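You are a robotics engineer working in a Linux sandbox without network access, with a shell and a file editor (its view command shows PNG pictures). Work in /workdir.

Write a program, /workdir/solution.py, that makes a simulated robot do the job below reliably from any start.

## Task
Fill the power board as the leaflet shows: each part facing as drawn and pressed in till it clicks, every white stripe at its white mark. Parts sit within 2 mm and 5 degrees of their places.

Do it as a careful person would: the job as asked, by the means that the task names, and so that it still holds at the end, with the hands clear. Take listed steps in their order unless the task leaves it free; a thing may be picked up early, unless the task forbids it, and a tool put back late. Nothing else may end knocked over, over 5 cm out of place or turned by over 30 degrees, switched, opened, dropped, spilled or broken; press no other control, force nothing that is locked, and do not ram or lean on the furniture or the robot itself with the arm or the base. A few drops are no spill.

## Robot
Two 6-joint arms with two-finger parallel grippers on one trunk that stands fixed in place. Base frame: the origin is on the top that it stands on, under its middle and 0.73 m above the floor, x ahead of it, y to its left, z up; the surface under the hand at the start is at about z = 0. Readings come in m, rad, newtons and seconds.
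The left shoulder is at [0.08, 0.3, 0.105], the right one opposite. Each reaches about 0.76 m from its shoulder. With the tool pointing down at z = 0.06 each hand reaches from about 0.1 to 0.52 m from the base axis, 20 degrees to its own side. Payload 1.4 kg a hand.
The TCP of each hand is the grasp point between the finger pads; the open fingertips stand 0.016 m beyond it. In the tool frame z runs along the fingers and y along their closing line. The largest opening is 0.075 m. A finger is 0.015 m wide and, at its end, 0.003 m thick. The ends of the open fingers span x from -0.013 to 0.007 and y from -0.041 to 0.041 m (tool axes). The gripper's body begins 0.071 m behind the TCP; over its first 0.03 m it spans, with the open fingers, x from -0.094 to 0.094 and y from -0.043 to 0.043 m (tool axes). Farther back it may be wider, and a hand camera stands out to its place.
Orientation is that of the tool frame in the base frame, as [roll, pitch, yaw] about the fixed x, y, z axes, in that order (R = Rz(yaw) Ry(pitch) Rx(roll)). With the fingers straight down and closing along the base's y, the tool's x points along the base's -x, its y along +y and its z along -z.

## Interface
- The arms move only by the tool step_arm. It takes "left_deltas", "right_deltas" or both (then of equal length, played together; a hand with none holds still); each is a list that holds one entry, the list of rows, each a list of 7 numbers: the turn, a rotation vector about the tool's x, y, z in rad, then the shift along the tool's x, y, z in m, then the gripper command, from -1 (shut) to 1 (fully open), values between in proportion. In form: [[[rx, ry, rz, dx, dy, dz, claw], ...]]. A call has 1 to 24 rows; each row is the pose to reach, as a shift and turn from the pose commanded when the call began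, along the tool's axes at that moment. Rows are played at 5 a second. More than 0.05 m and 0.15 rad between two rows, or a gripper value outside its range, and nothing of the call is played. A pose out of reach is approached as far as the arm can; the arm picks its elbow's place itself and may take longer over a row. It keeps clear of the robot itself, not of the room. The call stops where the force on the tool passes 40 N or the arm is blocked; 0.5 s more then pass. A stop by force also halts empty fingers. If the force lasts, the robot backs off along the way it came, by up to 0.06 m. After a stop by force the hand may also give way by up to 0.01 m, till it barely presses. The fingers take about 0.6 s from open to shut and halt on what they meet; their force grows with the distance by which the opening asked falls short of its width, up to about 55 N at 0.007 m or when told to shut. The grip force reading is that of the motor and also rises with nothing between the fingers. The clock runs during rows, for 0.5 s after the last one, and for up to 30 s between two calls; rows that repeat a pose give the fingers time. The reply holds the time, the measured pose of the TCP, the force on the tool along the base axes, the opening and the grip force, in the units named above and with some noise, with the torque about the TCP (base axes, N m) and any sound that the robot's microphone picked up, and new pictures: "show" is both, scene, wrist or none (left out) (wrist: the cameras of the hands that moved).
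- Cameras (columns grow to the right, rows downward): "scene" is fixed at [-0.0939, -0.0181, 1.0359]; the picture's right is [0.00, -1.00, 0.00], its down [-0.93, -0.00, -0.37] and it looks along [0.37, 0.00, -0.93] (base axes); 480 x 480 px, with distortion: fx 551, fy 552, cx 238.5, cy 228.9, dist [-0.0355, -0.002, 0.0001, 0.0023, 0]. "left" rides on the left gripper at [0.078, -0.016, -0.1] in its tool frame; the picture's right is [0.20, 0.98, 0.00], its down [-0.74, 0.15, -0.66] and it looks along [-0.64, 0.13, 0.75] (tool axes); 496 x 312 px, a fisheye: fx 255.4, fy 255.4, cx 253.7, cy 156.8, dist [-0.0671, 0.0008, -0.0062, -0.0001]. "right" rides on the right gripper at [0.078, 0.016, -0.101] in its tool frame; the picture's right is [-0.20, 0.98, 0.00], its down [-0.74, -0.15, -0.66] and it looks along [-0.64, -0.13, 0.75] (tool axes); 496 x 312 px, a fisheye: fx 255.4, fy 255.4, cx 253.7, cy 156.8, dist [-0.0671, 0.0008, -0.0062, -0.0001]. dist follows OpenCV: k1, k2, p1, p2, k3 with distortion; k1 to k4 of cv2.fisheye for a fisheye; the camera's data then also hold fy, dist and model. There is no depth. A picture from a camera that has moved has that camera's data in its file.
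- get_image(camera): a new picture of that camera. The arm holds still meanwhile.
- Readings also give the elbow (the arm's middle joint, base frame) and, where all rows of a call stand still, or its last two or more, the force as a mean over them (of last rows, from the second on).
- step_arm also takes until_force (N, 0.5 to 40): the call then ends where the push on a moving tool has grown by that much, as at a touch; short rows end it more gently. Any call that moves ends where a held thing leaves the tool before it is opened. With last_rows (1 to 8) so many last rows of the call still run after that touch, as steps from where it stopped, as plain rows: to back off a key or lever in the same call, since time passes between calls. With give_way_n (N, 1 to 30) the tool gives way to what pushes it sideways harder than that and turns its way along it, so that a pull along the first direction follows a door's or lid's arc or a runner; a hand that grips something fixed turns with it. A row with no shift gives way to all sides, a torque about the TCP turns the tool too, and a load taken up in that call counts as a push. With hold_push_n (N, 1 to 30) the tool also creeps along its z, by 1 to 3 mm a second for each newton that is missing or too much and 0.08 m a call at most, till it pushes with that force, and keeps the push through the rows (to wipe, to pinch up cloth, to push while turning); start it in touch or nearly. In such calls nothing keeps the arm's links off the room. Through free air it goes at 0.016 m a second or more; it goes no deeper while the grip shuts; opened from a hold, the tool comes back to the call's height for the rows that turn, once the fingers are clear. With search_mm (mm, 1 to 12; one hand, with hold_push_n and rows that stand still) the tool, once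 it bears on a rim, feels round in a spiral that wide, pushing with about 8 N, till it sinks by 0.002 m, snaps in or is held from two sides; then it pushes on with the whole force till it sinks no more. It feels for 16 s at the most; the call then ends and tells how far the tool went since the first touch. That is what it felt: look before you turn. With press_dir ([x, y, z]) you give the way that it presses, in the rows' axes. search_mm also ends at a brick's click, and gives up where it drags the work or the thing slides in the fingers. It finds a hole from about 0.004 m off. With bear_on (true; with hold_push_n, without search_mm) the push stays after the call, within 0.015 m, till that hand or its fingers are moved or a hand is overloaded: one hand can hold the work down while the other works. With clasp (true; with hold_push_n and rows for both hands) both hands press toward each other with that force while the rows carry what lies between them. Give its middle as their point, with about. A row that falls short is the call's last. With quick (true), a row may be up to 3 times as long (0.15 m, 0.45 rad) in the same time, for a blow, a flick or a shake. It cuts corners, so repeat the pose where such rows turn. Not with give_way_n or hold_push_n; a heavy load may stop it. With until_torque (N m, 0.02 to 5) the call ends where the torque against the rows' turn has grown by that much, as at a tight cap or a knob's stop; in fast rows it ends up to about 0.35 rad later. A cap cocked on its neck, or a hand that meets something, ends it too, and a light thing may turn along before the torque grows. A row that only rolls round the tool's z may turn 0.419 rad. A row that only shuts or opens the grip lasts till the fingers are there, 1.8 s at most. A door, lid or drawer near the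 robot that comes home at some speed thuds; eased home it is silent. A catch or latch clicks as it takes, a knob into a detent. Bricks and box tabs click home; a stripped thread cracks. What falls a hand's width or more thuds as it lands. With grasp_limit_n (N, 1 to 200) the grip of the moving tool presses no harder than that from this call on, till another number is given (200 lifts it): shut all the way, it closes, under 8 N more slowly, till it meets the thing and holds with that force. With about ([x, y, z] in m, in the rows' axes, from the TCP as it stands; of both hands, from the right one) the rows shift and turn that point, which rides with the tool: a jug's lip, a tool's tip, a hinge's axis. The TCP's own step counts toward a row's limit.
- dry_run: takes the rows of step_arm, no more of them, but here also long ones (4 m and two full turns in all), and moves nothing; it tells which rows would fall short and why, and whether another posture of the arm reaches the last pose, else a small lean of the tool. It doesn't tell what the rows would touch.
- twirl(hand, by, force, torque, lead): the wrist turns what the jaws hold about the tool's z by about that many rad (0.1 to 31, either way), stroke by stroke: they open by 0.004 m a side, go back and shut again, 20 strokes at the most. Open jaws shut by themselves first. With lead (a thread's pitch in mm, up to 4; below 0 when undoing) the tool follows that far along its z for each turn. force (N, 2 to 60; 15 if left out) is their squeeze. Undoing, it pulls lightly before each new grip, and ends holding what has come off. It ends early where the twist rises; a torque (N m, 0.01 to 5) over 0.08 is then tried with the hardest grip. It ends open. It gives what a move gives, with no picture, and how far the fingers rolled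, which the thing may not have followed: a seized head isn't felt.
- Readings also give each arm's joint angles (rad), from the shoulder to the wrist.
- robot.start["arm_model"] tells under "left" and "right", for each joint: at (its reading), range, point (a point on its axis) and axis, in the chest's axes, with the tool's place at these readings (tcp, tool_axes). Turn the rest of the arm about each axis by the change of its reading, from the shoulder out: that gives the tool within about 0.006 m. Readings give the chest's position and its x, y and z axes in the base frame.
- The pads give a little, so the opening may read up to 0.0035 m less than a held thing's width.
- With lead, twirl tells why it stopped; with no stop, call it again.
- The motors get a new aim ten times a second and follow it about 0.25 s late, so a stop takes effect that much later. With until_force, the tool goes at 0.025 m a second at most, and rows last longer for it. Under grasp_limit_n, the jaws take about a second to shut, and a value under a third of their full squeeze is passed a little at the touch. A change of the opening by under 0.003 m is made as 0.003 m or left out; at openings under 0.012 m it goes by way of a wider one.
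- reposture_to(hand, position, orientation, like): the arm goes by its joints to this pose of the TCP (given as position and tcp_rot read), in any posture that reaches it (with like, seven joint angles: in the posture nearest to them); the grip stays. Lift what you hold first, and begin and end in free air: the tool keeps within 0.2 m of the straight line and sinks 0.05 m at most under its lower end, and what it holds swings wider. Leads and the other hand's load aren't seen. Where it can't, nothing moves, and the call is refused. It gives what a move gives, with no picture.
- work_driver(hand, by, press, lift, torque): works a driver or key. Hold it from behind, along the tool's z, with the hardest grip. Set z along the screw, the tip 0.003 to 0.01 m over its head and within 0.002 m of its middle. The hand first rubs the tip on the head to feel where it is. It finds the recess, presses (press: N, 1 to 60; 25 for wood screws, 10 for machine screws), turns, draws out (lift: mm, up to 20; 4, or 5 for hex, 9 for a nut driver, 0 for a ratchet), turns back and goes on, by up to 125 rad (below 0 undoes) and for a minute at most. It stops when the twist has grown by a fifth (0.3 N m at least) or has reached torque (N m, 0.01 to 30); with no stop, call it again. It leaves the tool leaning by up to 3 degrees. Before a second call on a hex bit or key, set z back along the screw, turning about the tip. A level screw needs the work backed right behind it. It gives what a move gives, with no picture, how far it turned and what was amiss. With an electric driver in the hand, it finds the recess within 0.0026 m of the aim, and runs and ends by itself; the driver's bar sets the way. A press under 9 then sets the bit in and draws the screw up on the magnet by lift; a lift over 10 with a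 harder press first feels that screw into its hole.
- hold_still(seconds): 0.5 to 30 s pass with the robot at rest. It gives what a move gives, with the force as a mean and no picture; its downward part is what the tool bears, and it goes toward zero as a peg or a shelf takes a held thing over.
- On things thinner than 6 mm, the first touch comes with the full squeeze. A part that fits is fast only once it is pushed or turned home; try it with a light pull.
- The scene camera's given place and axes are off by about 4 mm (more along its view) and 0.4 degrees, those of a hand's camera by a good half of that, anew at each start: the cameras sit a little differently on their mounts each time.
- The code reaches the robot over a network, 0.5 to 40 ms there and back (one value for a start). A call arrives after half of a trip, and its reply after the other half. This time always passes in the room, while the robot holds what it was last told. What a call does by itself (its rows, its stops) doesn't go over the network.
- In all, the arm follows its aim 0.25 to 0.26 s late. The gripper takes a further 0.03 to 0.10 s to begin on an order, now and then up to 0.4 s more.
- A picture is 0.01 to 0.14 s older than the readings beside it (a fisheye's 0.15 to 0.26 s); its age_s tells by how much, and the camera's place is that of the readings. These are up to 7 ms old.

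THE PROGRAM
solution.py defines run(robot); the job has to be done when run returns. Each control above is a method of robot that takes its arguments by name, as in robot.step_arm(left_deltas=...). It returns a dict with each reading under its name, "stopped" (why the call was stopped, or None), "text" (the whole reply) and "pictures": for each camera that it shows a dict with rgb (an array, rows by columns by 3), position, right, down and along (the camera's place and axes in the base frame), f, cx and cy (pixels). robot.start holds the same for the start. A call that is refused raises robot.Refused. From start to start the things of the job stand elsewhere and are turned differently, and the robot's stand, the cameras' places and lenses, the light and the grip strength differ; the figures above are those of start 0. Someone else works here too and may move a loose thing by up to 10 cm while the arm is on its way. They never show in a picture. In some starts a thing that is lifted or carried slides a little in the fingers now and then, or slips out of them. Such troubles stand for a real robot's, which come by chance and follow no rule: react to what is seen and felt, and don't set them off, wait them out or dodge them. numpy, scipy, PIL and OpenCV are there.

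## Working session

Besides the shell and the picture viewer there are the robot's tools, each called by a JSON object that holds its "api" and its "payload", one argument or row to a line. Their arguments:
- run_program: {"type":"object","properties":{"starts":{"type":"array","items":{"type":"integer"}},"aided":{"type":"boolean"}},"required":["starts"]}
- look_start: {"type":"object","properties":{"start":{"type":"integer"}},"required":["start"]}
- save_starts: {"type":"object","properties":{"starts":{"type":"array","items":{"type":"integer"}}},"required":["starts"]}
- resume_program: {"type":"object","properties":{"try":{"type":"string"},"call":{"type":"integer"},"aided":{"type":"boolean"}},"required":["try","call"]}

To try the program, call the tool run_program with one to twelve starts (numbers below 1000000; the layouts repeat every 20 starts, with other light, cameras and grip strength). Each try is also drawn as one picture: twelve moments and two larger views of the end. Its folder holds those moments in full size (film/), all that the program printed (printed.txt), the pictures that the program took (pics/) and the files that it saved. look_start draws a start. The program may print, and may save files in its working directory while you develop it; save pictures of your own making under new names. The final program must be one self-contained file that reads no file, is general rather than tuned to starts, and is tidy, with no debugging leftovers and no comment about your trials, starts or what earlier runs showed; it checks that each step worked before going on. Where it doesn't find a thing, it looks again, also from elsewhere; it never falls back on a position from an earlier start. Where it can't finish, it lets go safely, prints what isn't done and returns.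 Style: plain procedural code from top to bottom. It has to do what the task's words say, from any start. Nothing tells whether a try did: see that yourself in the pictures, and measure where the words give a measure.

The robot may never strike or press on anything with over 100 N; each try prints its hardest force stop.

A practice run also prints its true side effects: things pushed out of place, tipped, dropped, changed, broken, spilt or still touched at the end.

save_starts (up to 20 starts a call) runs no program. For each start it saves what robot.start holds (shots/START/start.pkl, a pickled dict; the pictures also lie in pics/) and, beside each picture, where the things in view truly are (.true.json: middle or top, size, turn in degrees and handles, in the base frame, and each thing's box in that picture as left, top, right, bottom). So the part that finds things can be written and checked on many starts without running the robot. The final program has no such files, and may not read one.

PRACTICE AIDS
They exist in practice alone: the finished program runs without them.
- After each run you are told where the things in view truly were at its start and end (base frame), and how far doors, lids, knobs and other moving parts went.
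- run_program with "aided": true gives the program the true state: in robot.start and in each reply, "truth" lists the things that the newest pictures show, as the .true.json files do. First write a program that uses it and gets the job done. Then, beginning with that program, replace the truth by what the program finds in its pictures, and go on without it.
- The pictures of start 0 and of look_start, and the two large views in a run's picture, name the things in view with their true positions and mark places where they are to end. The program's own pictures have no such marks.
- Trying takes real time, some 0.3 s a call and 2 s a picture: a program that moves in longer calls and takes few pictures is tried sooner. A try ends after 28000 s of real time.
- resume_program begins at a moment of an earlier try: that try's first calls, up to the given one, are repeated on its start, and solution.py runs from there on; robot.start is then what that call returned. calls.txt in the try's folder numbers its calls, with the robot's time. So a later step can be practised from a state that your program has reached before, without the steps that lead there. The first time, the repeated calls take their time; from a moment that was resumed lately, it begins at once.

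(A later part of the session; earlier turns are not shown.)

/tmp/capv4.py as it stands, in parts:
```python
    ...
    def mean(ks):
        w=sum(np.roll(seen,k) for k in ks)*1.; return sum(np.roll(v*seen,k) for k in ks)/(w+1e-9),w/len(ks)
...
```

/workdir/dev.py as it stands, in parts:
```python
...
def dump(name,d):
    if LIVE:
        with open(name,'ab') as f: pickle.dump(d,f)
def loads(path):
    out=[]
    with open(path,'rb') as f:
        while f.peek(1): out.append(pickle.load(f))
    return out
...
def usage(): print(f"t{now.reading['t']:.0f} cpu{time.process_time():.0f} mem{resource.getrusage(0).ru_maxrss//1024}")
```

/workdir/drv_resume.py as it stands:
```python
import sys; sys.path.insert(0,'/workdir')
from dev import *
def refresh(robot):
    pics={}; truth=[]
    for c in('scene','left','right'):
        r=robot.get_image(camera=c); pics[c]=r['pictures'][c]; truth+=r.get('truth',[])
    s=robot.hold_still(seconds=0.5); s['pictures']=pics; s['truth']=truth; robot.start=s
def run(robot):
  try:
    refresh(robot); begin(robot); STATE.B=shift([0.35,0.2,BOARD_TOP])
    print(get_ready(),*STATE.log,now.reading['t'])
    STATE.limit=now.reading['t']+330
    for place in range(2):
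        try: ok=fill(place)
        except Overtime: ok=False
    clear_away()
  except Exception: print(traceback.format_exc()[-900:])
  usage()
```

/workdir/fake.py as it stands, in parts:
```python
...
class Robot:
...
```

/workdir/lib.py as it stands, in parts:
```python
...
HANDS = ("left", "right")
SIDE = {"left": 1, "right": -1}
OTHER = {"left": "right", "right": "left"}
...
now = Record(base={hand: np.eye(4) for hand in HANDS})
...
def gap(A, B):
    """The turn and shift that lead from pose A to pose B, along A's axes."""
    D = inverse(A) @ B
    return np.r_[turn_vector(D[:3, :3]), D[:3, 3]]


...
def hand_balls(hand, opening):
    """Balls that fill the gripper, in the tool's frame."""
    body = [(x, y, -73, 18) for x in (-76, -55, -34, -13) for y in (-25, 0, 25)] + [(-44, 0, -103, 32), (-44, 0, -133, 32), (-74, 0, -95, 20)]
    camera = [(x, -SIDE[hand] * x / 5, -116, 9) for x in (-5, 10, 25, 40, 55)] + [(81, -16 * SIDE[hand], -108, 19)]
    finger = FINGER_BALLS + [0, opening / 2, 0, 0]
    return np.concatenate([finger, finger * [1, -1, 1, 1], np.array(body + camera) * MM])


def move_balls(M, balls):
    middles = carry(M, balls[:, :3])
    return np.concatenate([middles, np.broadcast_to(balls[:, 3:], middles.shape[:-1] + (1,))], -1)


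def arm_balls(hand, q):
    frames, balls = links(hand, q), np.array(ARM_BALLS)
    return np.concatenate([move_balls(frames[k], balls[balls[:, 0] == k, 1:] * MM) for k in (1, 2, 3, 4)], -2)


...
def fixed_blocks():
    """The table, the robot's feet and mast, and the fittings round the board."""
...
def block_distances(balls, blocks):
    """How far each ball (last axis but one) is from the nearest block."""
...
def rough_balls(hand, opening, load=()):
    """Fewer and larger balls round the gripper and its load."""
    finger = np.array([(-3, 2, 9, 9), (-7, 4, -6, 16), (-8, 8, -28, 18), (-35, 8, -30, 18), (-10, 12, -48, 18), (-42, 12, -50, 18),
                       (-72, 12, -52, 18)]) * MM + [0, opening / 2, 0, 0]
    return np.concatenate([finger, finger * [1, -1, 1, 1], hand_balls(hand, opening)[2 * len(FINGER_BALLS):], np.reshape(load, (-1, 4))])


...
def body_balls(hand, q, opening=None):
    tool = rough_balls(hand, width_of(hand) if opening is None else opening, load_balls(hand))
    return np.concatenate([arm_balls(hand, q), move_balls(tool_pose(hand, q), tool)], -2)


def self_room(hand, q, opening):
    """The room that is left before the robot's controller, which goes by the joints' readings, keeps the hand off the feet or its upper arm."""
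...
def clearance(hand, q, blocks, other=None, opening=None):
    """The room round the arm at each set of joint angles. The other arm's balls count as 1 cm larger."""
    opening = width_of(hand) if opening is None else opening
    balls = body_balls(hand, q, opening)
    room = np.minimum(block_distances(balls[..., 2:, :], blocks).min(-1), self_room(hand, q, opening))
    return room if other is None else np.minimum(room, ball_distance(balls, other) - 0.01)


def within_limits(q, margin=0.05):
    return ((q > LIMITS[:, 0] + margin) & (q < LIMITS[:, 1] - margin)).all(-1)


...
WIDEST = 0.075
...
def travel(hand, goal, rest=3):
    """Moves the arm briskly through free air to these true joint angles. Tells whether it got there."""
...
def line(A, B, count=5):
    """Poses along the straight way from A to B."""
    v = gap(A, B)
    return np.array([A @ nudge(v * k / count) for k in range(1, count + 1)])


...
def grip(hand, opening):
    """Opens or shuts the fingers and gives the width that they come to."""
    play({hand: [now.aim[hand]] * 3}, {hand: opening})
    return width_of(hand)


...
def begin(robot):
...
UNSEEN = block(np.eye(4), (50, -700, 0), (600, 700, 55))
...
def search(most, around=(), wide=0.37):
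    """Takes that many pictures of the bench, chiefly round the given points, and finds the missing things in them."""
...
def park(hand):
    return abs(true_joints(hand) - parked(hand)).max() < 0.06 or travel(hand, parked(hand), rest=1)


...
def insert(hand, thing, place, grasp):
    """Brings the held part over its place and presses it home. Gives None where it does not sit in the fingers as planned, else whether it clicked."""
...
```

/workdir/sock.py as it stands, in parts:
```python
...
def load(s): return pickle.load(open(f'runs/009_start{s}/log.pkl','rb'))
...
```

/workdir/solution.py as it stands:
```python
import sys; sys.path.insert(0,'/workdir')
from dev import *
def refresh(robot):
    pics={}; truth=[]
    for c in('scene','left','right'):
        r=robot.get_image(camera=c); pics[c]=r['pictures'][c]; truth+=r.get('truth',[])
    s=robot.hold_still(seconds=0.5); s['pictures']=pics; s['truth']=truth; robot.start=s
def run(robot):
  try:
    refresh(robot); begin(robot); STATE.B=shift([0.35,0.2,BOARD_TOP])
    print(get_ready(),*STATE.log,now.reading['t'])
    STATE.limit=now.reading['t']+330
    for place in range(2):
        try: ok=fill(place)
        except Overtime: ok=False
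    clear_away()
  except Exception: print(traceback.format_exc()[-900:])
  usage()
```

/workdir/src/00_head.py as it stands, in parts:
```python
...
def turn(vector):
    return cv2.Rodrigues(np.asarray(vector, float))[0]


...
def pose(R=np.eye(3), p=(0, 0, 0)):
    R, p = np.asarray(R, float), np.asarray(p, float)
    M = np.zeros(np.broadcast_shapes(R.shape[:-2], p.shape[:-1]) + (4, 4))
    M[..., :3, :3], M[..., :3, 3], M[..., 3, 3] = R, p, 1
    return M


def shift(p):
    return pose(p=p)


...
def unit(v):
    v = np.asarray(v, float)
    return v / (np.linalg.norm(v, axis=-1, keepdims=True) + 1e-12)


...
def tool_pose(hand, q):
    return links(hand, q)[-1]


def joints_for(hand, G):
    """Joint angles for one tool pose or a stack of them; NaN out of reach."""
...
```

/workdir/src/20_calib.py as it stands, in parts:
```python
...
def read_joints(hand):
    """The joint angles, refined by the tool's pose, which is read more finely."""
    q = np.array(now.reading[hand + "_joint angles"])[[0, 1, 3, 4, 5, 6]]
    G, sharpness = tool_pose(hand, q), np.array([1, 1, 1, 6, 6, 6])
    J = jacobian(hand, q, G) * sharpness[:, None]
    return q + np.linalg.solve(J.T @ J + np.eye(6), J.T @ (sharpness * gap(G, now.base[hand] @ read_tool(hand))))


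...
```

```bash
cd /workdir; awk '/^FILL 1 /{f=1} f' runs/029_start118/trace.txt | cut -c1-230 | head -120
```

```text
FILL 1 fuse
 way left 25 4.9 direct w38 hold2.3
 way right 34 7.5 direct w38 hold2.7
PICK left fuse 351.8
    354.8 follow/travel   r p[299.7,-420.5,172.6] e[-5,-16,-11,4,11,-12] f[-0.5,-0.3,-1.7] w75.0
    356.3 grip/pick   l p[312.2,187.9,100.7] e[0,-17,-14,10,3,10] f[0.0,0.0,-2.9] w52.0
    359.3 follow/travel   l p[88.7,-33.3,97.5] e[1,17,-18,-9,-9,-17] f[-1.4,3.0,-1.4] w52.0
  view#37 left m0 pick/take_up
  fit#9 fuse s1.14 t[0.0,0.0,0.8] d[-1.2,-2.3,-0.1]  true[1,2,1]y160t9
    361.4 follow/glide out of reach ["left hand out of reach,approached as far as the arm can: row 7 (row 7: the arm would meet the robot's body; short by 0.007 m and 0.035 rad)"] l p[90.0,-4.8,59.0] e[0,0,0,0,0,0] f[0.3,-4.2,1.9]
    362.9 follow/glide   l p[91.0,-6.4,76.4] e[2,2,-33,36,1,1] f[-0.9,-1.1,-3.5] w52.0
    365.2 follow/glide   l p[95.0,-37.8,141.5] e[11,43,-41,42,19,20] f[0.7,4.5,-1.7] w52.0
=> Pl!
EXAMINE fuse 365.2 [83,-12,4]
    368.9 follow/travel   l p[297.4,421.3,170.6] e[-1,-11,11,6,7,12] f[1.2,0.2,0.4] w52.0
    371.9 follow/travel   r p[130.0,-50.4,81.3] e[2,11,6,-6,-18,11] f[-0.5,-0.3,2.1] w75.0
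  view#38 right m36 examine/take_stock
    374.2 follow/travel   r p[66.3,-54.2,95.2] e[7,-11,14,-12,16,9] f[1.8,0.5,2.8] w75.0
  view#39 right m3 examine/take_stock
=> E0.8 [84,-10,6] [0.]
  fit#10 examine
 way left 39 14.6 direct w38 hold1.6
 way right 83 7.8 direct w38 hold3.0
PICK right fuse 374.2
    377.1 grip/pick   r p[66.7,-54.0,95.0] e[8,-11,13,-10,14,7] f[1.7,1.3,0.8] w52.0
    378.9 follow/travel out of reach ["right hand out of reach,approached as far as the arm can: row 6 (row 6: the arm would meet the robot's body; short by 0.003 m and 0.07 rad)"] r p[79.9,-14.4,59.8] e[0,0,0,0,0,0] f[0.3,-4.2,-1
    379.7 follow/travel out of reach ["right hand out of reach,approached as far as the arm can: row 1 (row 1: the arm would meet the robot's body; short by 0.004 m and 0.07 rad)"] r p[81.0,-17.5,61.0] e[0,0,0,0,0,0] f[-0.7,-3.9,-
    381.4 follow/travel out of reach ["right hand out of reach,approached as far as the arm can: row 2 (row 2: the arm would meet the robot's body; short by 0.006 m and 0.105 rad)"] r p[81.3,-16.9,60.3] e[0,0,0,0,0,0] f[-0.6,-3.9,
    382.8 follow/travel out of reach ["right hand out of reach,approached as far as the arm can: row 1 (row 1: the arm would meet the robot's body; short by 0.005 m and 0.105 rad)"] r p[81.1,-16.9,60.5] e[0,0,0,0,0,0] f[-0.1,-1.0,
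    384.3 follow/travel out of reach ["right hand out of reach,approached as far as the arm can: row 1 (row 1: the arm would meet the robot's body; short by 0.004 m and 0.052 rad)"] r p[80.9,-16.9,60.4] e[0,0,0,0,0,0] f[-0.3,-2.4,
    385.7 follow/travel out of reach ["right hand out of reach,approached as far as the arm can: row 1 (row 1: the arm would meet the robot's body; short by 0.004 m and 0.052 rad)"] r p[81.1,-16.9,60.5] e[0,0,0,0,0,0] f[0.0,-1.0,-
    389.2 follow/travel   r p[298.7,-422.2,169.9] e[0,-18,-17,8,-10,-5] f[0.1,0.4,-2.0] w52.0
    391.7 follow/travel out of reach ["right hand out of reach,approached as far as the arm can: row 10 (row 10: the arm would meet the robot's body; short by 0.008 m and 0.017 rad)"] r p[84.1,-15.7,47.6] e[0,0,0,0,0,0] f[-0.5,-1.
    392.5 follow/travel out of reach ["right hand out of reach,approached as far as the arm can: row 1 (row 1: the arm would meet the robot's body; short by 0.009 m and 0.017 rad)"] r p[84.6,-15.8,47.5] e[0,0,0,0,0,0] f[0.3,-0.9,1
    393.2 follow/travel out of reach ["right hand out of reach,approached as far as the arm can: row 1 (row 1: the arm would meet the robot's body; short by 0.009 m and 0.017 rad)"] r p[84.6,-15.8,47.5] e[0,0,0,0,0,0] f[0.0,0.2,1.
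=> Pr!
EXAMINE fuse 393.2 [84,-10,6]
    395.0 follow/travel   r p[106.8,-5.8,47.3] e[-1,3,-24,2,-26,5] f[-1.6,-3.9,-0.9] w52.0
  view#40 right m0 examine/take_stock
    398.6 follow/travel   r p[75.1,-56.5,74.3] e[12,-9,14,-10,18,19] f[2.3,1.0,2.4] w52.0
  view#41 right m10 examine/take_stock
=> E0.8 [84,-10,8] [0.]
  fit#11 examine
 way left 85 15.0 direct w38 hold2.6
 way right 218 16.8 direct w38 hold2.8
PICK left fuse 398.6
    402.8 follow/travel   r p[299.7,-420.0,170.0] e[-8,16,-21,13,5,-16] f[-2.9,2.2,-3.3] w52.0
    404.0 grip/pick   l p[295.8,421.2,170.2] e[1,-9,8,4,5,9] f[0.7,0.8,0.4] w52.0
    407.3 follow/travel   l p[86.7,-0.4,67.8] e[-1,-12,14,-14,-17,-12] f[1.4,-1.5,1.1] w52.0
  view#42 left m0 pick/take_up
  fit#12 fuse s1.01 t[1.1,-0.1,2.5] d[-1.4,-1.3,-1.6]  true[1,1,-1]y160t9
    408.5 follow/glide out of reach ["left hand out of reach,approached as far as the arm can: row 2 (row 2: the arm would meet the robot's body; short by 0.008 m and 0.017 rad)"] l p[87.1,5.6,57.3] e[0,0,0,0,0,0] f[0.1,-3.5,0.9] 
    410.0 follow/glide   l p[88.1,4.4,75.0] e[5,3,-32,36,6,0] f[-0.2,-1.0,-3.3] w52.0
    411.5 follow/glide   l p[88.3,4.5,110.4] e[9,8,-35,40,17,-12] f[-0.4,-0.2,-3.2] w52.0
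=> Pl!
EXAMINE fuse 411.5 [83,-12,6]
    415.1 follow/travel   l p[300.2,420.3,171.0] e[-6,10,-13,8,6,12] f[-2.5,-1.1,-2.8] w52.0
    418.2 follow/travel   r p[93.8,-24.2,86.3] e[5,15,-17,12,-9,13] f[-1.2,-3.5,-1.5] w52.0
  view#43 right m0 examine/take_stock
    420.7 follow/travel   r p[63.3,-69.6,86.1] e[6,-8,14,-14,13,9] f[2.2,0.4,1.7] w52.0
  view#44 right m1 examine/take_stock
=> E0.8 [84,-11,6] [0.]
  fit#13 examine
SHOVE right fuse 420.7
    425.8 grip/shove   r p[63.3,-69.7,85.4] e[3,-8,12,-13,8,7] f[1.9,0.8,2.3] w0.0
    428.8 follow/travel   r p[58.3,-7.9,70.8] e[6,19,-18,13,-15,-13] f[-0.3,-4.4,-0.9] w0.0
  view#45 right m13 shove/take_up
  fit#14 fuse s1.01 t[-0.0,-0.0,1.0] d[-0.1,0.1,-0.7]  true[0,0,-1]y160t9
    430.0 follow/glide out of reach ["right hand out of reach,approached as far as the arm can: row 1 (row 1: the arm would meet the robot's body; short by 0.003 m and 0.0 rad)"] r p[57.2,-7.6,66.6] e[0,0,0,0,0,0] f[0.2,-1.5,1.4] 
    430.8 follow/settle out of reach ["right hand out of reach,approached as far as the arm can: row 1 (row 1: the arm would meet the robot's body; short by 0.017 m and 0.035 rad)"] r p[57.2,-7.9,65.2] e[0,0,0,0,0,0] f[1.2,-2.2,0.
  settle [-0.2,0.4,0.5][-1.4,-6.1,21.9] -> [-0.1,0.1,0.5][-1.6,-5.8,20.6]
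  view#46 right m0 shove/take_up
  fit#15 fuse s1.02 t[-0.1,-0.0,0.9] d[-1.5,-0.5,-0.7]  true[1,0,0]y160t9
    431.7 follow/glide out of reach ["right hand out of reach,approached as far as the arm can: row 1 (row 1: the arm would meet the robot's body; short by 0.014 m and 0.017 rad)"] r p[57.2,-7.9,65.2] e[0,0,0,0,0,0] f[0.0,-2.2,0.5
    432.4 follow/settle out of reach ["right hand out of reach,approached as far as the arm can: row 1 (row 1: the arm would meet the robot's body; short by 0.016 m and 0.035 rad)"] r p[57.1,-7.9,65.2] e[0,0,0,0,0,0] f[0.1,-1.4,1.
  settle [0.0,-0.0,0.5][-5.8,-12.3,44.6] -> [0.1,-0.0,0.5][-5.8,-12.4,44.6]
    433.2 follow/shove out of reach ["right hand out of reach,approached as far as the arm can: row 1 (row 1: the arm would meet the robot's body; short by 0.011 m and 0.035 rad)"] r p[57.1,-7.9,65.2] e[0,0,0,0,0,0] f[1.2,-0.6,0.0
    434.7 follow/glide   r p[57.4,-7.3,76.6] e[1,-35,-23,20,1,1] f[0.4,-0.4,-2.8] w0.0
    436.2 follow/glide   r p[57.3,-7.7,101.0] e[1,-33,-29,22,14,1] f[0.1,1.0,-1.7] w0.0
    437.6 grip/shove   r p[57.3,-7.8,102.3] e[2,-31,-27,19,15,1] f[1.5,1.1,-1.5] w30.0
=> Gr?
EXAMINE fuse 437.6 [80,-9,5]
    440.1 follow/travel   r p[99.6,-2.3,58.9] e[-1,-23,10,-8,-12,12] f[1.2,4.6,-1.0] w30.0
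  view#47 right m20 examine/take_stock
    443.6 follow/travel   r p[113.6,-51.6,91.0] e[-5,-7,12,-10,-20,12] f[1.1,0.4,0.5] w30.0
  view#48 right m11 examine/take_stock
=> E0.9 [84,-10,6] [0.]
  fit#16 examine
 way left 50 14.8 direct w38 hold1.7
 way right 73 21.4 direct w38 hold2.8
PICK left fuse 443.6
    447.9 follow/travel   r p[300.2,-420.4,169.9] e[-5,17,-22,17,10,-14] f[-2.3,2.7,-2.3] w30.0
    449.0 grip/pick   l p[300.9,421.6,172.4] e[-3,8,-5,6,5,8] f[-0.8,-1.3,-1.4] w52.0
    452.4 follow/travel   l p[87.1,-46.3,109.6] e[1,15,-13,10,-4,-10] f[-0.2,5.1,-1.5] w52.0
  view#49 left m0 pick/take_up
  fit#17 fuse s1.11 t[0.1,0.0,0.2] d[0.1,-0.5,-0.1]  true[-1,0,-1]y160t9
    454.3 follow/glide out of reach ["left hand out of reach,approached as far as the arm can: row 6 (row 6: the arm would meet the robot's body; short by 0.004 m and 0.0 rad)"] l p[88.8,-15.4,57.7] e[0,0,0,0,0,0] f[0.1,-4.3,0.0] 
    455.9 follow/glide   l p[89.0,-15.9,75.8] e[0,1,-31,27,-1,-2] f[-0.1,0.3,-2.3] w52.0
    457.8 follow/glide   l p[92.8,-43.7,131.9] e[-2,48,-37,35,-7,-13] f[-0.8,5.6,-2.1] w52.0
=> Pl!
EXAMINE fuse 457.8 [84,-11,6]
    461.5 follow/travel   l p[298.3,419.6,169.7] e[-8,-7,4,-11,1,9] f[3.2,0.7,2.6] w52.0
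    464.6 follow/travel   r p[95.5,-20.0,78.6] e[1,12,-12,-1,-10,-9] f[-1.9,-3.4,-0.3] w30.0
  view#50 right m21 examine/take_stock
    467.9 follow/travel   r p[112.1,-45.1,55.6] e[-4,-18,11,-9,-16,14] f[2.8,1.3,-0.1] w30.0
  view#51 right m4 examine/take_stock
=> E0.9 [84,-10,5] [0.]
  fit#18 examine
 way left 36 32.3 direct w38 hold2.5
 way right 54 20.7 direct w38 hold2.7
PICK right fuse 467.9
    470.9 grip/pick   r p[112.3,-44.7,56.3] e[-4,-14,11,-8,-16,12] f[3.4,1.7,-0.9] w52.0
    473.1 follow/travel out of reach ["right hand out of reach,approached as far as the arm can: row 8 (row 8: the arm would meet the robot's body; short by 0.007 m and 0.192 rad)"] r p[83.4,-10.4,54.8] e[0,0,0,0,0,0] f[-0.7,-3.4,
    473.9 follow/travel out of reach ["right hand out of reach,approached as far as the arm can: row 1 (row 1: the arm would meet the robot's body; short by 0.003 m and 0.07 rad)"] r p[84.3,-10.9,55.0] e[0,0,0,0,0,0] f[-2.0,-5.0,-
    474.6 follow/travel out of reach ["right hand out of reach,approached as far as the arm can: row 1 (row 1: the arm would meet the robot's body; short by 0.003 m and 0.052 rad)"] r p[84.4,-10.9,55.1] e[0,0,0,0,0,0] f[-1.0,-4.3,
    475.4 follow/travel out of reach ["right hand out of reach,approached as far as the arm can: row 1 (row 1: the arm would meet the robot's body; short by 0.005 m and 0.122 rad)"] r p[84.4,-10.8,55.1] e[0,0,0,0,0,0] f[-1.2,-4.8,
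    476.1 follow/travel out of reach ["right hand out of reach,approached as far as the arm can: row 1 (row 1: the arm would meet the robot's body; short by 0.003 m and 0.07 rad)"] r p[84.4,-10.7,55.1] e[0,0,0,0,0,0] f[-1.3,-4.6,-
    476.8 follow/travel out of reach ["right hand out of reach,approached as far as the arm can: row 1 (row 1: the arm would meet the robot's body; short by 0.003 m and 0.052 rad)"] r p[84.4,-10.7,55.1] e[0,0,0,0,0,0] f[-0.7,-3.5,
    479.6 follow/travel   r p[306.7,-416.1,173.1] e[-38,-25,-1,13,-5,-29] f[1.0,1.3,-2.0] w52.0
    482.8 follow/travel out of reach ["right hand out of reach,approached as far as the arm can: row 10 (row 10: the arm would meet the robot's body; short by 0.013 m and 0.035 rad)"] r p[88.0,-7.3,52.2] e[0,0,0,0,0,0] f[-1.1,-3.8
```

```bash
cd /workdir; cat dry2.py; echo ------; cat dry.py | head -30; echo -----; sed -n 60,214p src/00_head.py
```

```text
from dev import *
import re,fake,collections
begin(fake.Robot(0)); now.base={h:np.eye(4) for h in HANDS}
B=[];OK=[];why=collections.Counter()
for s in (4,7):
    for h,Q,qo,w,t in loads(f'runs/021_start{s}/dry.pkl'):
        m=re.search(r'short: row ([\d, ]+)\(row (\d+): ([^;]*);(?: short by ([\d.]+) m and ([\d.]+) rad)?',t)
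        if not m: why[t[:30]]+=1; OK+=[(h,q,qo,w) for q in Q[5:]] if 'every' in t else []; continue
        k=int(m[2])-1; why[m[3],k>6]+=1
        if k>6: OK+=[(h,q,qo,w) for q in Q[5:k]]
        if k>6 and 'meet' in m[3]: B.append((h,Q[k],qo,w,m[3][-8:],float(m[4] or 0),float(m[5] or 0)))
if __name__=='__main__':
  print(why)
  F=fixed_blocks(); rows=[]
  for h,q,qo,w,k,d,a in B:
    G=tool_pose(h,q); hb=move_balls(G,hand_balls(h,w)); nf=2*len(FINGER_BALLS); arm=arm_balls(h,q); groups=dict(fing=hb[:nf],body=hb[nf:nf+15],cam=hb[nf+15:],wrist=arm[9:]); o=OTHER[h]; io=(0,2)[h=='left']
    D={}
    for n,b in groups.items():
        for m,bl in dict(plate=F[3+io:4+io],post=F[4+io:5+io],oplate=F[5-io:6-io],opost=F[6-io:7-io],mast=F[1:3]).items(): D[n,m]=block_distances(b,bl)[...].min()
        D[n,'upper']=ball_distance(b,arm[:4]); D[n,'oarm']=ball_distance(b,arm_balls(o,qo))
    best=min(D,key=D.get); rows.append((best,k,D[best],d,a))
  G=collections.defaultdict(list)
  for b,k,D,d,a in rows: G[b,k].append(D*1000)
  for k in sorted(G): print(k,len(G[k]),np.percentile(G[k],[0,10,50,90,100]).round())
  print(np.percentile([r[3] for r in rows],[10,50,90]),np.percentile([r[4] for r in rows],[10,50,90]))
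------
from lib import *
import pickle,re,fake
np.set_printoptions(precision=2,suppress=True,linewidth=200)
begin(fake.Robot(0)); now.base={h:np.eye(4) for h in HANDS}
def data():
    for f in ('013_start1','013_start2'):
        pos=[];neg=[]
        for h,Gs,t in pickle.load(open(f'runs/{f}/dry.pkl','rb')):
            if t.startswith('REF'): continue
            m=re.search(r'short: row ([\d, ]+)\(row (\d+): ([^;]*);',t); bad=[int(x)-1 for x in m[1].split(',')] if m else []
            pos+=[G for i,G in enumerate(Gs) if i not in bad and i>0]
            if m and 'body' in m[3] and bad[0]>=2: neg.append(Gs[bad[0]])
        yield h,np.array(pos),np.array(neg)
def parts(h,G):
    q=joints_for(h,G); b=body_balls(h,q,.0375); B=fixed_blocks()
    return np.stack([block_distances(b[:,2:],B[1:2]).min(1),block_distances(b[:,2:],B[2:3]).min(1),block_distances(b[:,2:],B[3:7:2]).min(1),block_distances(b[:,2:],B[4:7:2]).min(1),self_room(h,b[:,:12],b[:,12:])],-1)*1000,q
if __name__=='__main__':
  for h,pos,neg in data():
    pos=pos[within_limits(joints_for(h,pos),0)]
    P,_=parts(h,pos); N,q=parts(h,neg); print(h,len(pos),len(neg),'pos pct',np.percentile(P,[0,.3,1,3],axis=0).round().T.tolist())
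    for n,G,qq in sorted(zip(N.round().tolist(),neg,q),key=lambda a:-min(a[0]))[:22]: print('  ',n,(G[:3,3]*1000).round(),qq)
-----
    return pose(R, -(R @ M[..., :3, 3:])[..., 0])


def carry(M, points):
    """Points moved by one pose or by each of a stack of poses."""
    moved = np.asarray(points) @ np.swapaxes(M[..., :3, :3], -1, -2)
    return moved + (M[:3, 3] if M.ndim == 2 else M[..., None, :3, 3])


def nudge(v):
    return pose(turn(v[:3]), v[3:])


def gap(A, B):
    """The turn and shift that lead from pose A to pose B, along A's axes."""
    D = inverse(A) @ B
    return np.r_[turn_vector(D[:3, :3]), D[:3, 3]]


def carry_nudge(M):
    """The matrix that takes a small nudge of a frame into the nudge of a pose M that rides on it."""
    R = M[:3, :3].T
    return np.block([[R, np.zeros((3, 3))], [R @ np.cross(np.eye(3), M[:3, 3]).T, R]])


def unit(v):
    v = np.asarray(v, float)
    return v / (np.linalg.norm(v, axis=-1, keepdims=True) + 1e-12)


def frame(z, x):
    z = unit(z)
    x = unit(x - z * np.sum(x * z, -1, keepdims=True))
    return np.stack(np.broadcast_arrays(x, np.cross(z, x), z), -1)


def grid(*values):
    """Every combination of the values, one array for each argument."""
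    return [a.ravel() for a in np.meshgrid(*values, indexing="ij")]


# ---------------------------------------------------------------- arm kinematics

LIMITS = np.array([[-2.583, 3.019], [-1.535, 2.059], [0.035, 3.054], [-1.535, 1.535], [0.035, 3.106], [-2.059, 2.059]])
UPPER_ARM, FOREARM, WRIST, TOOL = 0.264, np.array([0.245, 0, 0.06]), 0.074, np.array([0.044, 0, 0.16626])


def shoulder(hand):
    return np.array([0.06, 0.3 * SIDE[hand], 0.1048])


def links(hand, q):
    """The frames of the six joints and of the tool."""
    s, q = SIDE[hand], np.asarray(q)
    steps = [now.base[hand] @ pose(turns(2, -s * q[..., 0]), shoulder(hand)),
             pose(turns(1, q[..., 1]), [0.02, 0, 0]),
             pose(turns(1, q[..., 2] - np.pi / 2), [0, 0, UPPER_ARM]),
             pose(turns(1, q[..., 3]), FOREARM),
             pose(turns(2, s * (q[..., 4] - np.pi / 2)), [WRIST, 0, 0]),
             pose(turns(1, np.pi / 2) @ turns(2, -s * q[..., 5])),
             shift(TOOL)]
    frames = steps[:1]
    for step in steps[1:]:
        frames.append(frames[-1] @ step)
    return frames


def tool_pose(hand, q):
    return links(hand, q)[-1]


def joints_for(hand, G):
    """Joint angles for one tool pose or a stack of them; NaN out of reach."""
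    s, G = SIDE[hand], inverse(now.base[hand]) @ G
    wrist = G[..., :3, 3] - G[..., :3, :3] @ TOOL - shoulder(hand)
    heading = np.arctan2(wrist[..., 1], wrist[..., 0])
    R = turns(2, -heading) @ G[..., :3, :3]
    pitch, yaw = np.arctan2(-R[..., 2, 2], R[..., 0, 2]), np.arcsin(np.clip(R[..., 1, 2], -1, 1))
    pitch = np.where(pitch < -np.pi / 2, pitch + 2 * np.pi, pitch)
    out = np.hypot(wrist[..., 0], wrist[..., 1]) - 0.02 - WRIST * np.cos(pitch)
    up = wrist[..., 2] + WRIST * np.sin(pitch)
    span = np.hypot(out, up)
    cosine = (span ** 2 + UPPER_ARM ** 2 - FOREARM @ FOREARM) / (2 * span * UPPER_ARM)
    upper = np.arctan2(up, out) + np.arccos(np.where(abs(cosine) < 1, cosine, np.nan))
    fore = np.arctan2(up - UPPER_ARM * np.sin(upper), out - UPPER_ARM * np.cos(upper)) - np.arctan2(FOREARM[2], FOREARM[0])
    rest = np.swapaxes(turns(1, pitch) @ turns(2, yaw) @ turns(1, np.pi / 2), -1, -2) @ R
    roll = np.arctan2(rest[..., 1, 0], rest[..., 0, 0])
    return np.stack([-s * heading, np.pi / 2 - upper, upper - fore, pitch + fore, np.pi / 2 + s * yaw, -s * roll], -1)


def jacobian(hand, q, at):
    """How the joints turn and shift a frame that rides on the tool, along that frame's axes."""
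    s, frames = SIDE[hand], links(hand, q)
    axes = np.array([k * F[:3, i] for F, i, k in zip(frames, (2, 1, 1, 1, 2, 2), (-s, 1, 1, 1, s, -s))])
    arms = at[:3, 3] - np.array([F[:3, 3] for F in frames[:6]])
    return np.r_[(axes @ at[:3, :3]).T, (np.cross(axes, arms) @ at[:3, :3]).T]


# ---------------------------------------------------------------- cameras

def given_place(picture):
    return pose(frame(picture["along"], np.asarray(picture["right"])), picture["position"])


def project(lens, P):
    """Pixels of points that are given in the camera's frame."""
    k, x, y, z = lens["dist"], P[..., 0], P[..., 1], P[..., 2]
    if lens["model"] == "fisheye":
        r = np.hypot(x, y) + 1e-12
        t = np.arctan2(r, z)
        t2 = t * t
        s = np.where(t < 1.25, t * (1 + t2 * (k[0] + t2 * (k[1] + t2 * (k[2] + t2 * k[3])))), 9) / r
        x, y = s * x, s * y
    else:
        z = np.maximum(z, 1e-3)
        x, y = x / z, y / z
        r2 = np.minimum(x * x + y * y, 2)
        s = 1 + r2 * (k[0] + r2 * (k[1] + r2 * k[4]))
        x, y = x * s + 2 * k[2] * x * y + k[3] * (r2 + 2 * x * x), y * s + k[2] * (r2 + 2 * y * y) + 2 * k[3] * x * y
    return np.stack([lens["cx"] + lens["f"] * x, lens["cy"] + lens["fy"] * y], -1)


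def rays(lens, pixels):
    """Unit directions, in the camera's frame, in which the pixels look."""
    k = lens["dist"]
    x, y = (pixels[..., 0] - lens["cx"]) / lens["f"], (pixels[..., 1] - lens["cy"]) / lens["fy"]
    d = t = np.hypot(x, y) + 1e-12
    for _ in range(8):
        t2 = np.minimum(t * t, 1.8)
        t = d / (1 + t2 * (k[0] + t2 * (k[1] + (t2 * (k[2] + t2 * k[3]) if lens["model"] == "fisheye" else 0))))
    if lens["model"] != "fisheye":
        t = np.arctan(t)
    return np.stack([np.sin(t) * x / d, np.sin(t) * y / d, np.cos(t)], -1)


def pixel_jacobian(lens, P):
    """How the pixels of points in the camera's frame change as the points move."""
    here = project(lens, P)
    return np.stack([(project(lens, P + 1e-6 * axis) - here) / 1e-6 for axis in np.eye(3)], -1)


def motion_jacobian(points):
    """How points move under a small turn and shift of their frame."""
    J = np.zeros(points.shape + (6,))
    for i, axis in enumerate(np.eye(3)):
        J[..., i], J[..., 3 + i] = np.cross(axis, points), axis
    return J


def sample(image, pixels, how=cv2.INTER_LINEAR):
    """The image's values at an array of pixels; zero outside."""
    flat = np.asarray(pixels, np.float32).reshape(-1, 2)
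    padded = np.zeros((len(flat) // 512 + 1, 512, 2), np.float32)
    padded.reshape(-1, 2)[:len(flat)] = flat
    values = cv2.remap(image, padded, None, how).reshape((-1,) + image.shape[2:])
```

```bash
cd /workdir; cat > drv_probe.py <<'EOF'
import sys; sys.path.insert(0,'/workdir')
from dev import *
def run(robot):
  try:
    begin(robot); now.unseen=[UNSEEN]
    for h in HANDS: park(h)
    rng=np.random.default_rng(int(os.getcwd().split('start')[-1]))
    for h in HANDS:
        travel(h,joints_for(h,pose(turn(-0.9*SIDE[h]*Z)@np.diag([-1,1,-1]),[0.2,0.13*SIDE[h],0.14])))
        for w in (0,0.025,0.055):
            grip(h,w); n=0
            while n<60:
                a=rng.uniform(-1.7,1.7); out=np.array([np.cos(a),np.sin(a),0]); z=rng.choice([rng.uniform(0.005,0.03),rng.uniform(0.02,0.2)],p=[.75,.25])
                R=turn(np.r_[rng.normal(0,0.5,2),0])@np.diag([-1,1,-1])@turn(rng.uniform(-3.2,3.2)*Z)
                G1=pose(R,out*rng.uniform(0.04,0.075)+z*Z); u=unit(out*rng.uniform(0.2,1)+Z*rng.choice([0,rng.uniform(0,1.5)]))
                Gs=shift(np.linspace(0.095,0,20)[:,None]*u)@G1; Q=joints_for(h,Gs)
                if not within_limits(Q,0.05).all() or self_room(h,Q,w).min()<0.004 or clearance(h,Q[:1],fixed_blocks()[1:3],None,w)[0]<0.02*0+0.003: continue
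                if block_distances(body_balls(h,Q[0],w)[None],fixed_blocks()[1:3]).min()<0.035: continue
                Q=np.r_[np.linspace(now.aim[h],Q[0],5)[1:],Q]; origin=tool_pose(h,now.aim[h])
                rows=[gap(origin,G).tolist()+[2*w/WIDEST-1] for G in tool_pose(h,Q)]
                try: t=robot.dry_run(**{h+'_deltas':[rows]})['text']
                except robot.Refused as e: t='REF '+str(e)
                dump('dry.pkl',(h,Q,read_joints(OTHER[h]),w,t)); n+=1
        park(h)
  except Exception: print(traceback.format_exc()[-900:])
  usage()
EOF
cp drv_probe.py solution.py; sed -n 1,75p src/20_calib.py
```

```text
# ---------------------------------------------------------------- self-calibration on the board's print
# now.errors: the board's x, y, z and heading; then for each arm six joint offsets, six errors of the camera's mount,
# four of sag and six of the arm's foot.

ARM_ERRORS = {"left": slice(4, 26), "right": slice(26, 48)}
BACKLASH = np.array([0.003, 0.0013, 0.0005, 0.0005, 0.0014, 0.001])
READING_NOISE = np.diag([0.0018] * 3 + [0.0005] * 3) ** 2
USUAL_TORQUES = np.array([7.5, 5.3, 0.4, 0])
MASSES = [(1, 1.3, (0, 0, 0.13)), (2, 0.9, (0.12, 0, 0.05)), (3, 0.45, (0.06, 0, 0.03)), (4, 0.4, (0.03, 0, 0)), (5, 0.7, (0.015, 0, 0.08))]


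def usual_errors():
    """The mean and the covariance of now.errors before anything is seen."""
    mean = [[0, 0.007, 0.005, 0, 0, 0] + [0] * 6 + [0.0005, 0, 0.006, 0.006] + [0.0045 * SIDE[hand], -0.015, 0, 0, 0, -0.001] for hand in HANDS]
    arm = np.diag([0.008, 0.009, 0.009, 0.04, 0.035, 0.045] + [0.004] * 3 + [0.002] * 3 + [0.001, 0.0015, 0.003, 0.004]
                  + [0.003, 0.005, 0.002, 0.003, 0.003, 0.002])
    arm[19, 3] = 0.009
    root = block_diag(np.diag([0.012, 0.012, 0.0003, 0.03]), arm, arm)
    return np.r_[0.34, 0, BOARD_TOP, 0, np.ravel(mean)], root @ root.T


def set_errors(errors):
    now.errors = errors
    now.base = {hand: shift(shoulder(hand)) @ nudge(errors[ARM_ERRORS[hand]][16:]) @ shift(-shoulder(hand)) for hand in HANDS}


def board_pose():
    return pose(turn(now.errors[3] * Z), now.errors[:3])


def weight_torques(hand, q):
    """The torques that the arm's weight puts on its second to fifth joint."""
    frames = links(hand, q)
    axes = [frames[1][:3, 1], frames[2][:3, 1], frames[3][:3, 1], SIDE[hand] * frames[4][:3, 2]]
    moments = np.cumsum([9.81 * mass * carry(frames[k], middle) for k, mass, middle in MASSES[::-1]], 0)[::-1]
    weights = np.cumsum([9.81 * mass for _, mass, _ in MASSES[::-1]])[::-1]
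    arms = [moments[j] - weights[j] * frames[j + 1][:3, 3] for j in range(4)]
    return np.array([a[1] * r[0] - a[0] * r[1] for a, r in zip(axes, arms)])


def joint_errors(hand, q):
    """True less read joint angles."""
    errors = now.errors[ARM_ERRORS[hand]]
    return errors[:6] + np.r_[0, errors[12:16] * (weight_torques(hand, q) - USUAL_TORQUES), 0]


def camera_mount(hand):
    return now.mount[hand] @ nudge(now.errors[ARM_ERRORS[hand]][6:12])


def read_tool(hand):
    return pose(Rotation.from_euler("xyz", now.reading[hand + "_tcp_rot"]).as_matrix(), now.reading[hand + "_position"])


def read_joints(hand):
    """The joint angles, refined by the tool's pose, which is read more finely."""
    q = np.array(now.reading[hand + "_joint angles"])[[0, 1, 3, 4, 5, 6]]
    G, sharpness = tool_pose(hand, q), np.array([1, 1, 1, 6, 6, 6])
    J = jacobian(hand, q, G) * sharpness[:, None]
    return q + np.linalg.solve(J.T @ J + np.eye(6), J.T @ (sharpness * gap(G, now.base[hand] @ read_tool(hand))))


def taut_joints(hand):
    """The read joint angles less the play that the motors have taken up."""
    q = read_joints(hand)
    return q - BACKLASH * np.clip((now.aim[hand] - q) / 0.004, -1, 1)


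def true_joints(hand):
    q = taut_joints(hand)
    return q + joint_errors(hand, q)
```

{"api": "run_program", "payload": {
  "starts": [18,7],
  "aided": true
}}

```text
start 18: the program ran to its end; ended at 36 s after 374 calls; force stops 0; side effects: none; picture: runs/030_start18/film.png
truly, at the start (base frame, m): striped capacitor middle [0.292, 0.563, 0.018], turned 41.0 degrees; striped capacitor middle [0.161, 0.376, 0.018], turned 3.0 degrees; striped capacitor middle [0.512, 0.182, 0.017], turned -175.0 degrees; board relay middle [0.157, 0.465, 0.008], turned -136.0 degrees; board relay middle [0.226, 0.158, 0.008], turned -74.0 degrees; finned rectifier middle [0.15, 0.171, 0.013], turned 20.0 degrees; board transformer middle [0.149, 0.082, 0.022], turned 41.0 degrees; terminal block middle [0.494, 0.007, 0.008], turned 60.0 degrees; cartridge fuse middle [0.472, 0.273, 0.005], turned 48.0 degrees; cartridge fuse middle [0.177, -0.047, 0.005], turned 76.0 degrees; control card middle [0.506, -0.107, 0.006], turned 160.0 degrees; fan rotor middle [0.395, -0.365, 0.012], turned -90.0 degrees; fan housing middle [0.36, -0.205, 0.021], turned -90.0 degrees; pink parts pad middle [0.35, 0.405, 0.006], turned -90.0 degrees; push rivet middle [0.24, -0.307, 0.014], turned -90.0 degrees; push rivet middle [0.24, -0.262, 0.014], turned -90.0 degrees
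truly, at the end (base frame, m): striped capacitor middle [0.292, 0.563, 0.018], turned 41.0 degrees; striped capacitor middle [0.161, 0.376, 0.018], turned 3.0 degrees; striped capacitor middle [0.512, 0.182, 0.017], turned -175.0 degrees; board relay middle [0.157, 0.465, 0.008], turned -136.0 degrees; board relay middle [0.226, 0.158, 0.008], turned -74.0 degrees; finned rectifier middle [0.15, 0.171, 0.013], turned 20.0 degrees; board transformer middle [0.149, 0.082, 0.022], turned 41.0 degrees; terminal block middle [0.494, 0.007, 0.008], turned 60.0 degrees; cartridge fuse middle [0.472, 0.273, 0.005], turned 48.0 degrees; cartridge fuse middle [0.177, -0.047, 0.005], turned 76.0 degrees; control card middle [0.506, -0.107, 0.006], turned 160.0 degrees; shaft cap middle [0.27, -0.39, 0.006], turned -90.0 degrees; pink parts pad middle [0.35, 0.405, 0.006], turned -90.0 degrees; finger guard middle [0.35, -0.515, 0.014], turned -90.0 degrees; fan rotor middle [0.395, -0.365, 0.012], turned -90.0 degrees; push rivet middle [0.24, -0.307, 0.014], turned -90.0 degrees
t36 cpu6 mem97

start 7: the program ran to its end; ended at 43 s after 374 calls; force stops 0; side effects: none; picture: runs/030_start7/film.png
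truly, at the start (base frame, m): striped capacitor middle [0.429, 0.21, 0.018], turned -15.0 degrees; striped capacitor middle [0.253, 0.058, 0.018], turned -98.0 degrees; striped capacitor middle [0.201, 0.033, 0.018], turned -114.0 degrees; board relay middle [0.471, -0.011, 0.008], turned 9.0 degrees; board relay middle [0.184, 0.163, 0.008], turned -83.0 degrees; ring choke middle [0.349, 0.208, 0.008], turned -89.0 degrees; finned rectifier middle [0.478, -0.091, 0.013], turned 121.0 degrees; board transformer middle [0.242, -0.07, 0.022], turned 28.0 degrees; terminal block middle [0.461, -0.396, 0.008], turned -51.0 degrees; cartridge fuse middle [0.473, -0.16, 0.005], turned -133.0 degrees; cartridge fuse middle [0.154, -0.228, 0.005], turned 118.0 degrees; control card middle [0.438, -0.283, 0.018], turned 21.0 degrees; gas nozzle middle [0.36, 0.3, 0.039], turned -90.0 degrees; grey parts pad middle [0.337, -0.297, 0.011], turned -90.0 degrees; copper contact tip middle [0.26, 0.355, 0.021], turned -90.0 degrees; contact tip rack middle [0.26, 0.355, 0.006], turned -90.0 degrees
truly, at the end (base frame, m): striped capacitor middle [0.429, 0.21, 0.018], turned -15.0 degrees; striped capacitor middle [0.253, 0.058, 0.018], turned -98.0 degrees; striped capacitor middle [0.201, 0.033, 0.018], turned -114.0 degrees; board relay middle [0.471, -0.011, 0.008], turned 9.0 degrees; ring choke middle [0.349, 0.208, 0.008], turned -89.0 degrees; finned rectifier middle [0.478, -0.091, 0.013], turned 121.0 degrees; board transformer middle [0.242, -0.07, 0.022], turned 28.0 degrees; terminal block middle [0.461, -0.396, 0.008], turned -51.0 degrees; cartridge fuse middle [0.473, -0.16, 0.005], turned -133.0 degrees; cartridge fuse middle [0.154, -0.228, 0.005],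 turned 118.0 degrees; control card middle [0.438, -0.283, 0.018], turned 21.0 degrees; copper contact tip middle [0.26, 0.355, 0.021], turned -90.0 degrees; push rivet middle [0.24, -0.472, 0.014], turned -90.0 degrees; fan housing middle [0.36, -0.505, 0.021], turned -90.0 degrees; gas diffuser middle [0.26, 0.5, 0.011], turned -90.0 degrees; contact tip rack middle [0.26, 0.355, 0.006], turned -90.0 degrees
t43 cpu7 mem97
```

```bash
cd /workdir; cat > dry3.py <<'EOF'
from dev import *
import re,fake,collections
begin(fake.Robot(0)); now.base={h:np.eye(4) for h in HANDS}
B=[];OK=[];why=collections.Counter()
for s in (18,7):
    for h,Q,qo,w,t in loads(f'runs/030_start{s}/dry.pkl'):
        m=re.search(r'short: row ([\d, ]+)\(row (\d+): ([^;]*);(?: short by ([\d.]+) m and ([\d.]+) rad)?',t)
        if not m: why[t[:40]]+=1; OK+=[(h,Q[-1],w)] if 'every' in t else []; continue
        k=int(m[2])-1; why[m[3],k>4]+=1
        if k>4 and 'body' in m[3]: B.append((h,Q[k-1],Q[k],w,float(m[4] or 0),float(m[5] or 0),len(m[1].split(','))==24-k))
if __name__=='__main__':
    print(why); print(np.percentile([b[4] for b in B],[0,10,50,90,100]),np.mean([b[6] for b in B]))
    import matplotlib; 
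EOF
PYTHONPATH=.:$PYTHONPATH python dry3.py; python - <<'EOF'
import pickle
f=open('/workdir/runs/030_start7/dry.pkl','rb')
for i in range(4): print(pickle.load(f)[-1][:400])
EOF
```

```text
Counter({("the arm would meet the robot's body", True): 472, 'every row is in reach': 176, ("the arm would meet the robot's body", False): 72})
[0.003 0.003 0.005 0.008 0.009] 0.9978813559322034
every row is in reach
left hand would fall short: row 24 (row 24: the arm would meet the robot's body; short by 0.005 m and 0.0 rad; no clear posture reaches the last pose from here)
left hand would fall short: row 3, 4, 5, 6, 7, 8, 9, 10, 11, 12, 13, 14, 15, 16, 17, 18, 19, 20, 21, 22, 23, 24 (row 3: the arm would meet the robot's body; short by 0.023 m and 0.279 rad; no clear posture reaches the last pose from here)
left hand would fall short: row 20, 21, 22, 23, 24 (row 20: the arm would meet the robot's body; short by 0.004 m and 0.0 rad; no clear posture reaches the last pose from here; it does with the tool turned by [-0.087, 0.489, -0.192] rad about the base axes)Traceback (most recent call last):
  File "/workdir/dry3.py", line 13, in <module>
    import matplotlib;
    ^^^^^^^^^^^^^^^^^
ModuleNotFoundError: No module named 'matplotlib'
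```

```bash
cd /workdir; sed -i '/import matplotlib/d' dry3.py; cat > /tmp/t.py <<'EOF'
from dry3 import *
def bal(h,q,w,rough=False): return np.r_[move_balls(tool_pose(h,q),rough_balls(h,w) if rough else hand_balls(h,w)),arm_balls(h,q)[4:]]
A=np.concatenate([bal(h,q,w) for h,q,_,w,*_ in B]+[bal(h,q,w) for h,q,w in OK])
S=4000; im=np.full((1000,1500,3),255,np.uint8)
for x,y,z,r in A:
    rr=np.hypot(x,y)
    if rr-r<0.12: cv2.circle(im,(int(rr*S),int(980-z*S)),int(r*S),(200,160,120),-1)
im[:,520:]=255
for i,z0 in enumerate((0.01,0.025,0.04,0.055,0.08,0.13)):
    sub=np.full((480,320,3),255,np.uint8); s=2400
    for x,y,z,r in A:
        if abs(z-z0)<r+0.003: cv2.circle(sub,(int(60+x*s),int(240-y*s)),int(np.sqrt(max(r*r-max(abs(z-z0)-0.003,0)**2,0))*s),(200,160,120),-1)
    for rr in(0.02,0.04,0.06,0.08): cv2.circle(sub,(60,240),int(rr*s),(0,0,0),1)
    cv2.putText(sub,str(z0),(5,20),0,0.6,(0,0,255),2)
    im[i//3*500:i//3*500+480,530+i%3*322:530+i%3*322+320]=sub
for k in range(0,26,2): cv2.line(im,(0,int(980-k*40)),(500,int(980-k*40)),(0,0,0),1); cv2.putText(im,str(k*10),(2,int(978-k*40)),0,0.5,(0,0,255),1)
for k in range(0,14,2): cv2.line(im,(k*40,0),(k*40,980),(0,0,0),1)
cv2.imwrite('v/a.png',im)
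EOF
PYTHONPATH=.:$PYTHONPATH python /tmp/t.py
```

```text
(no output)
```

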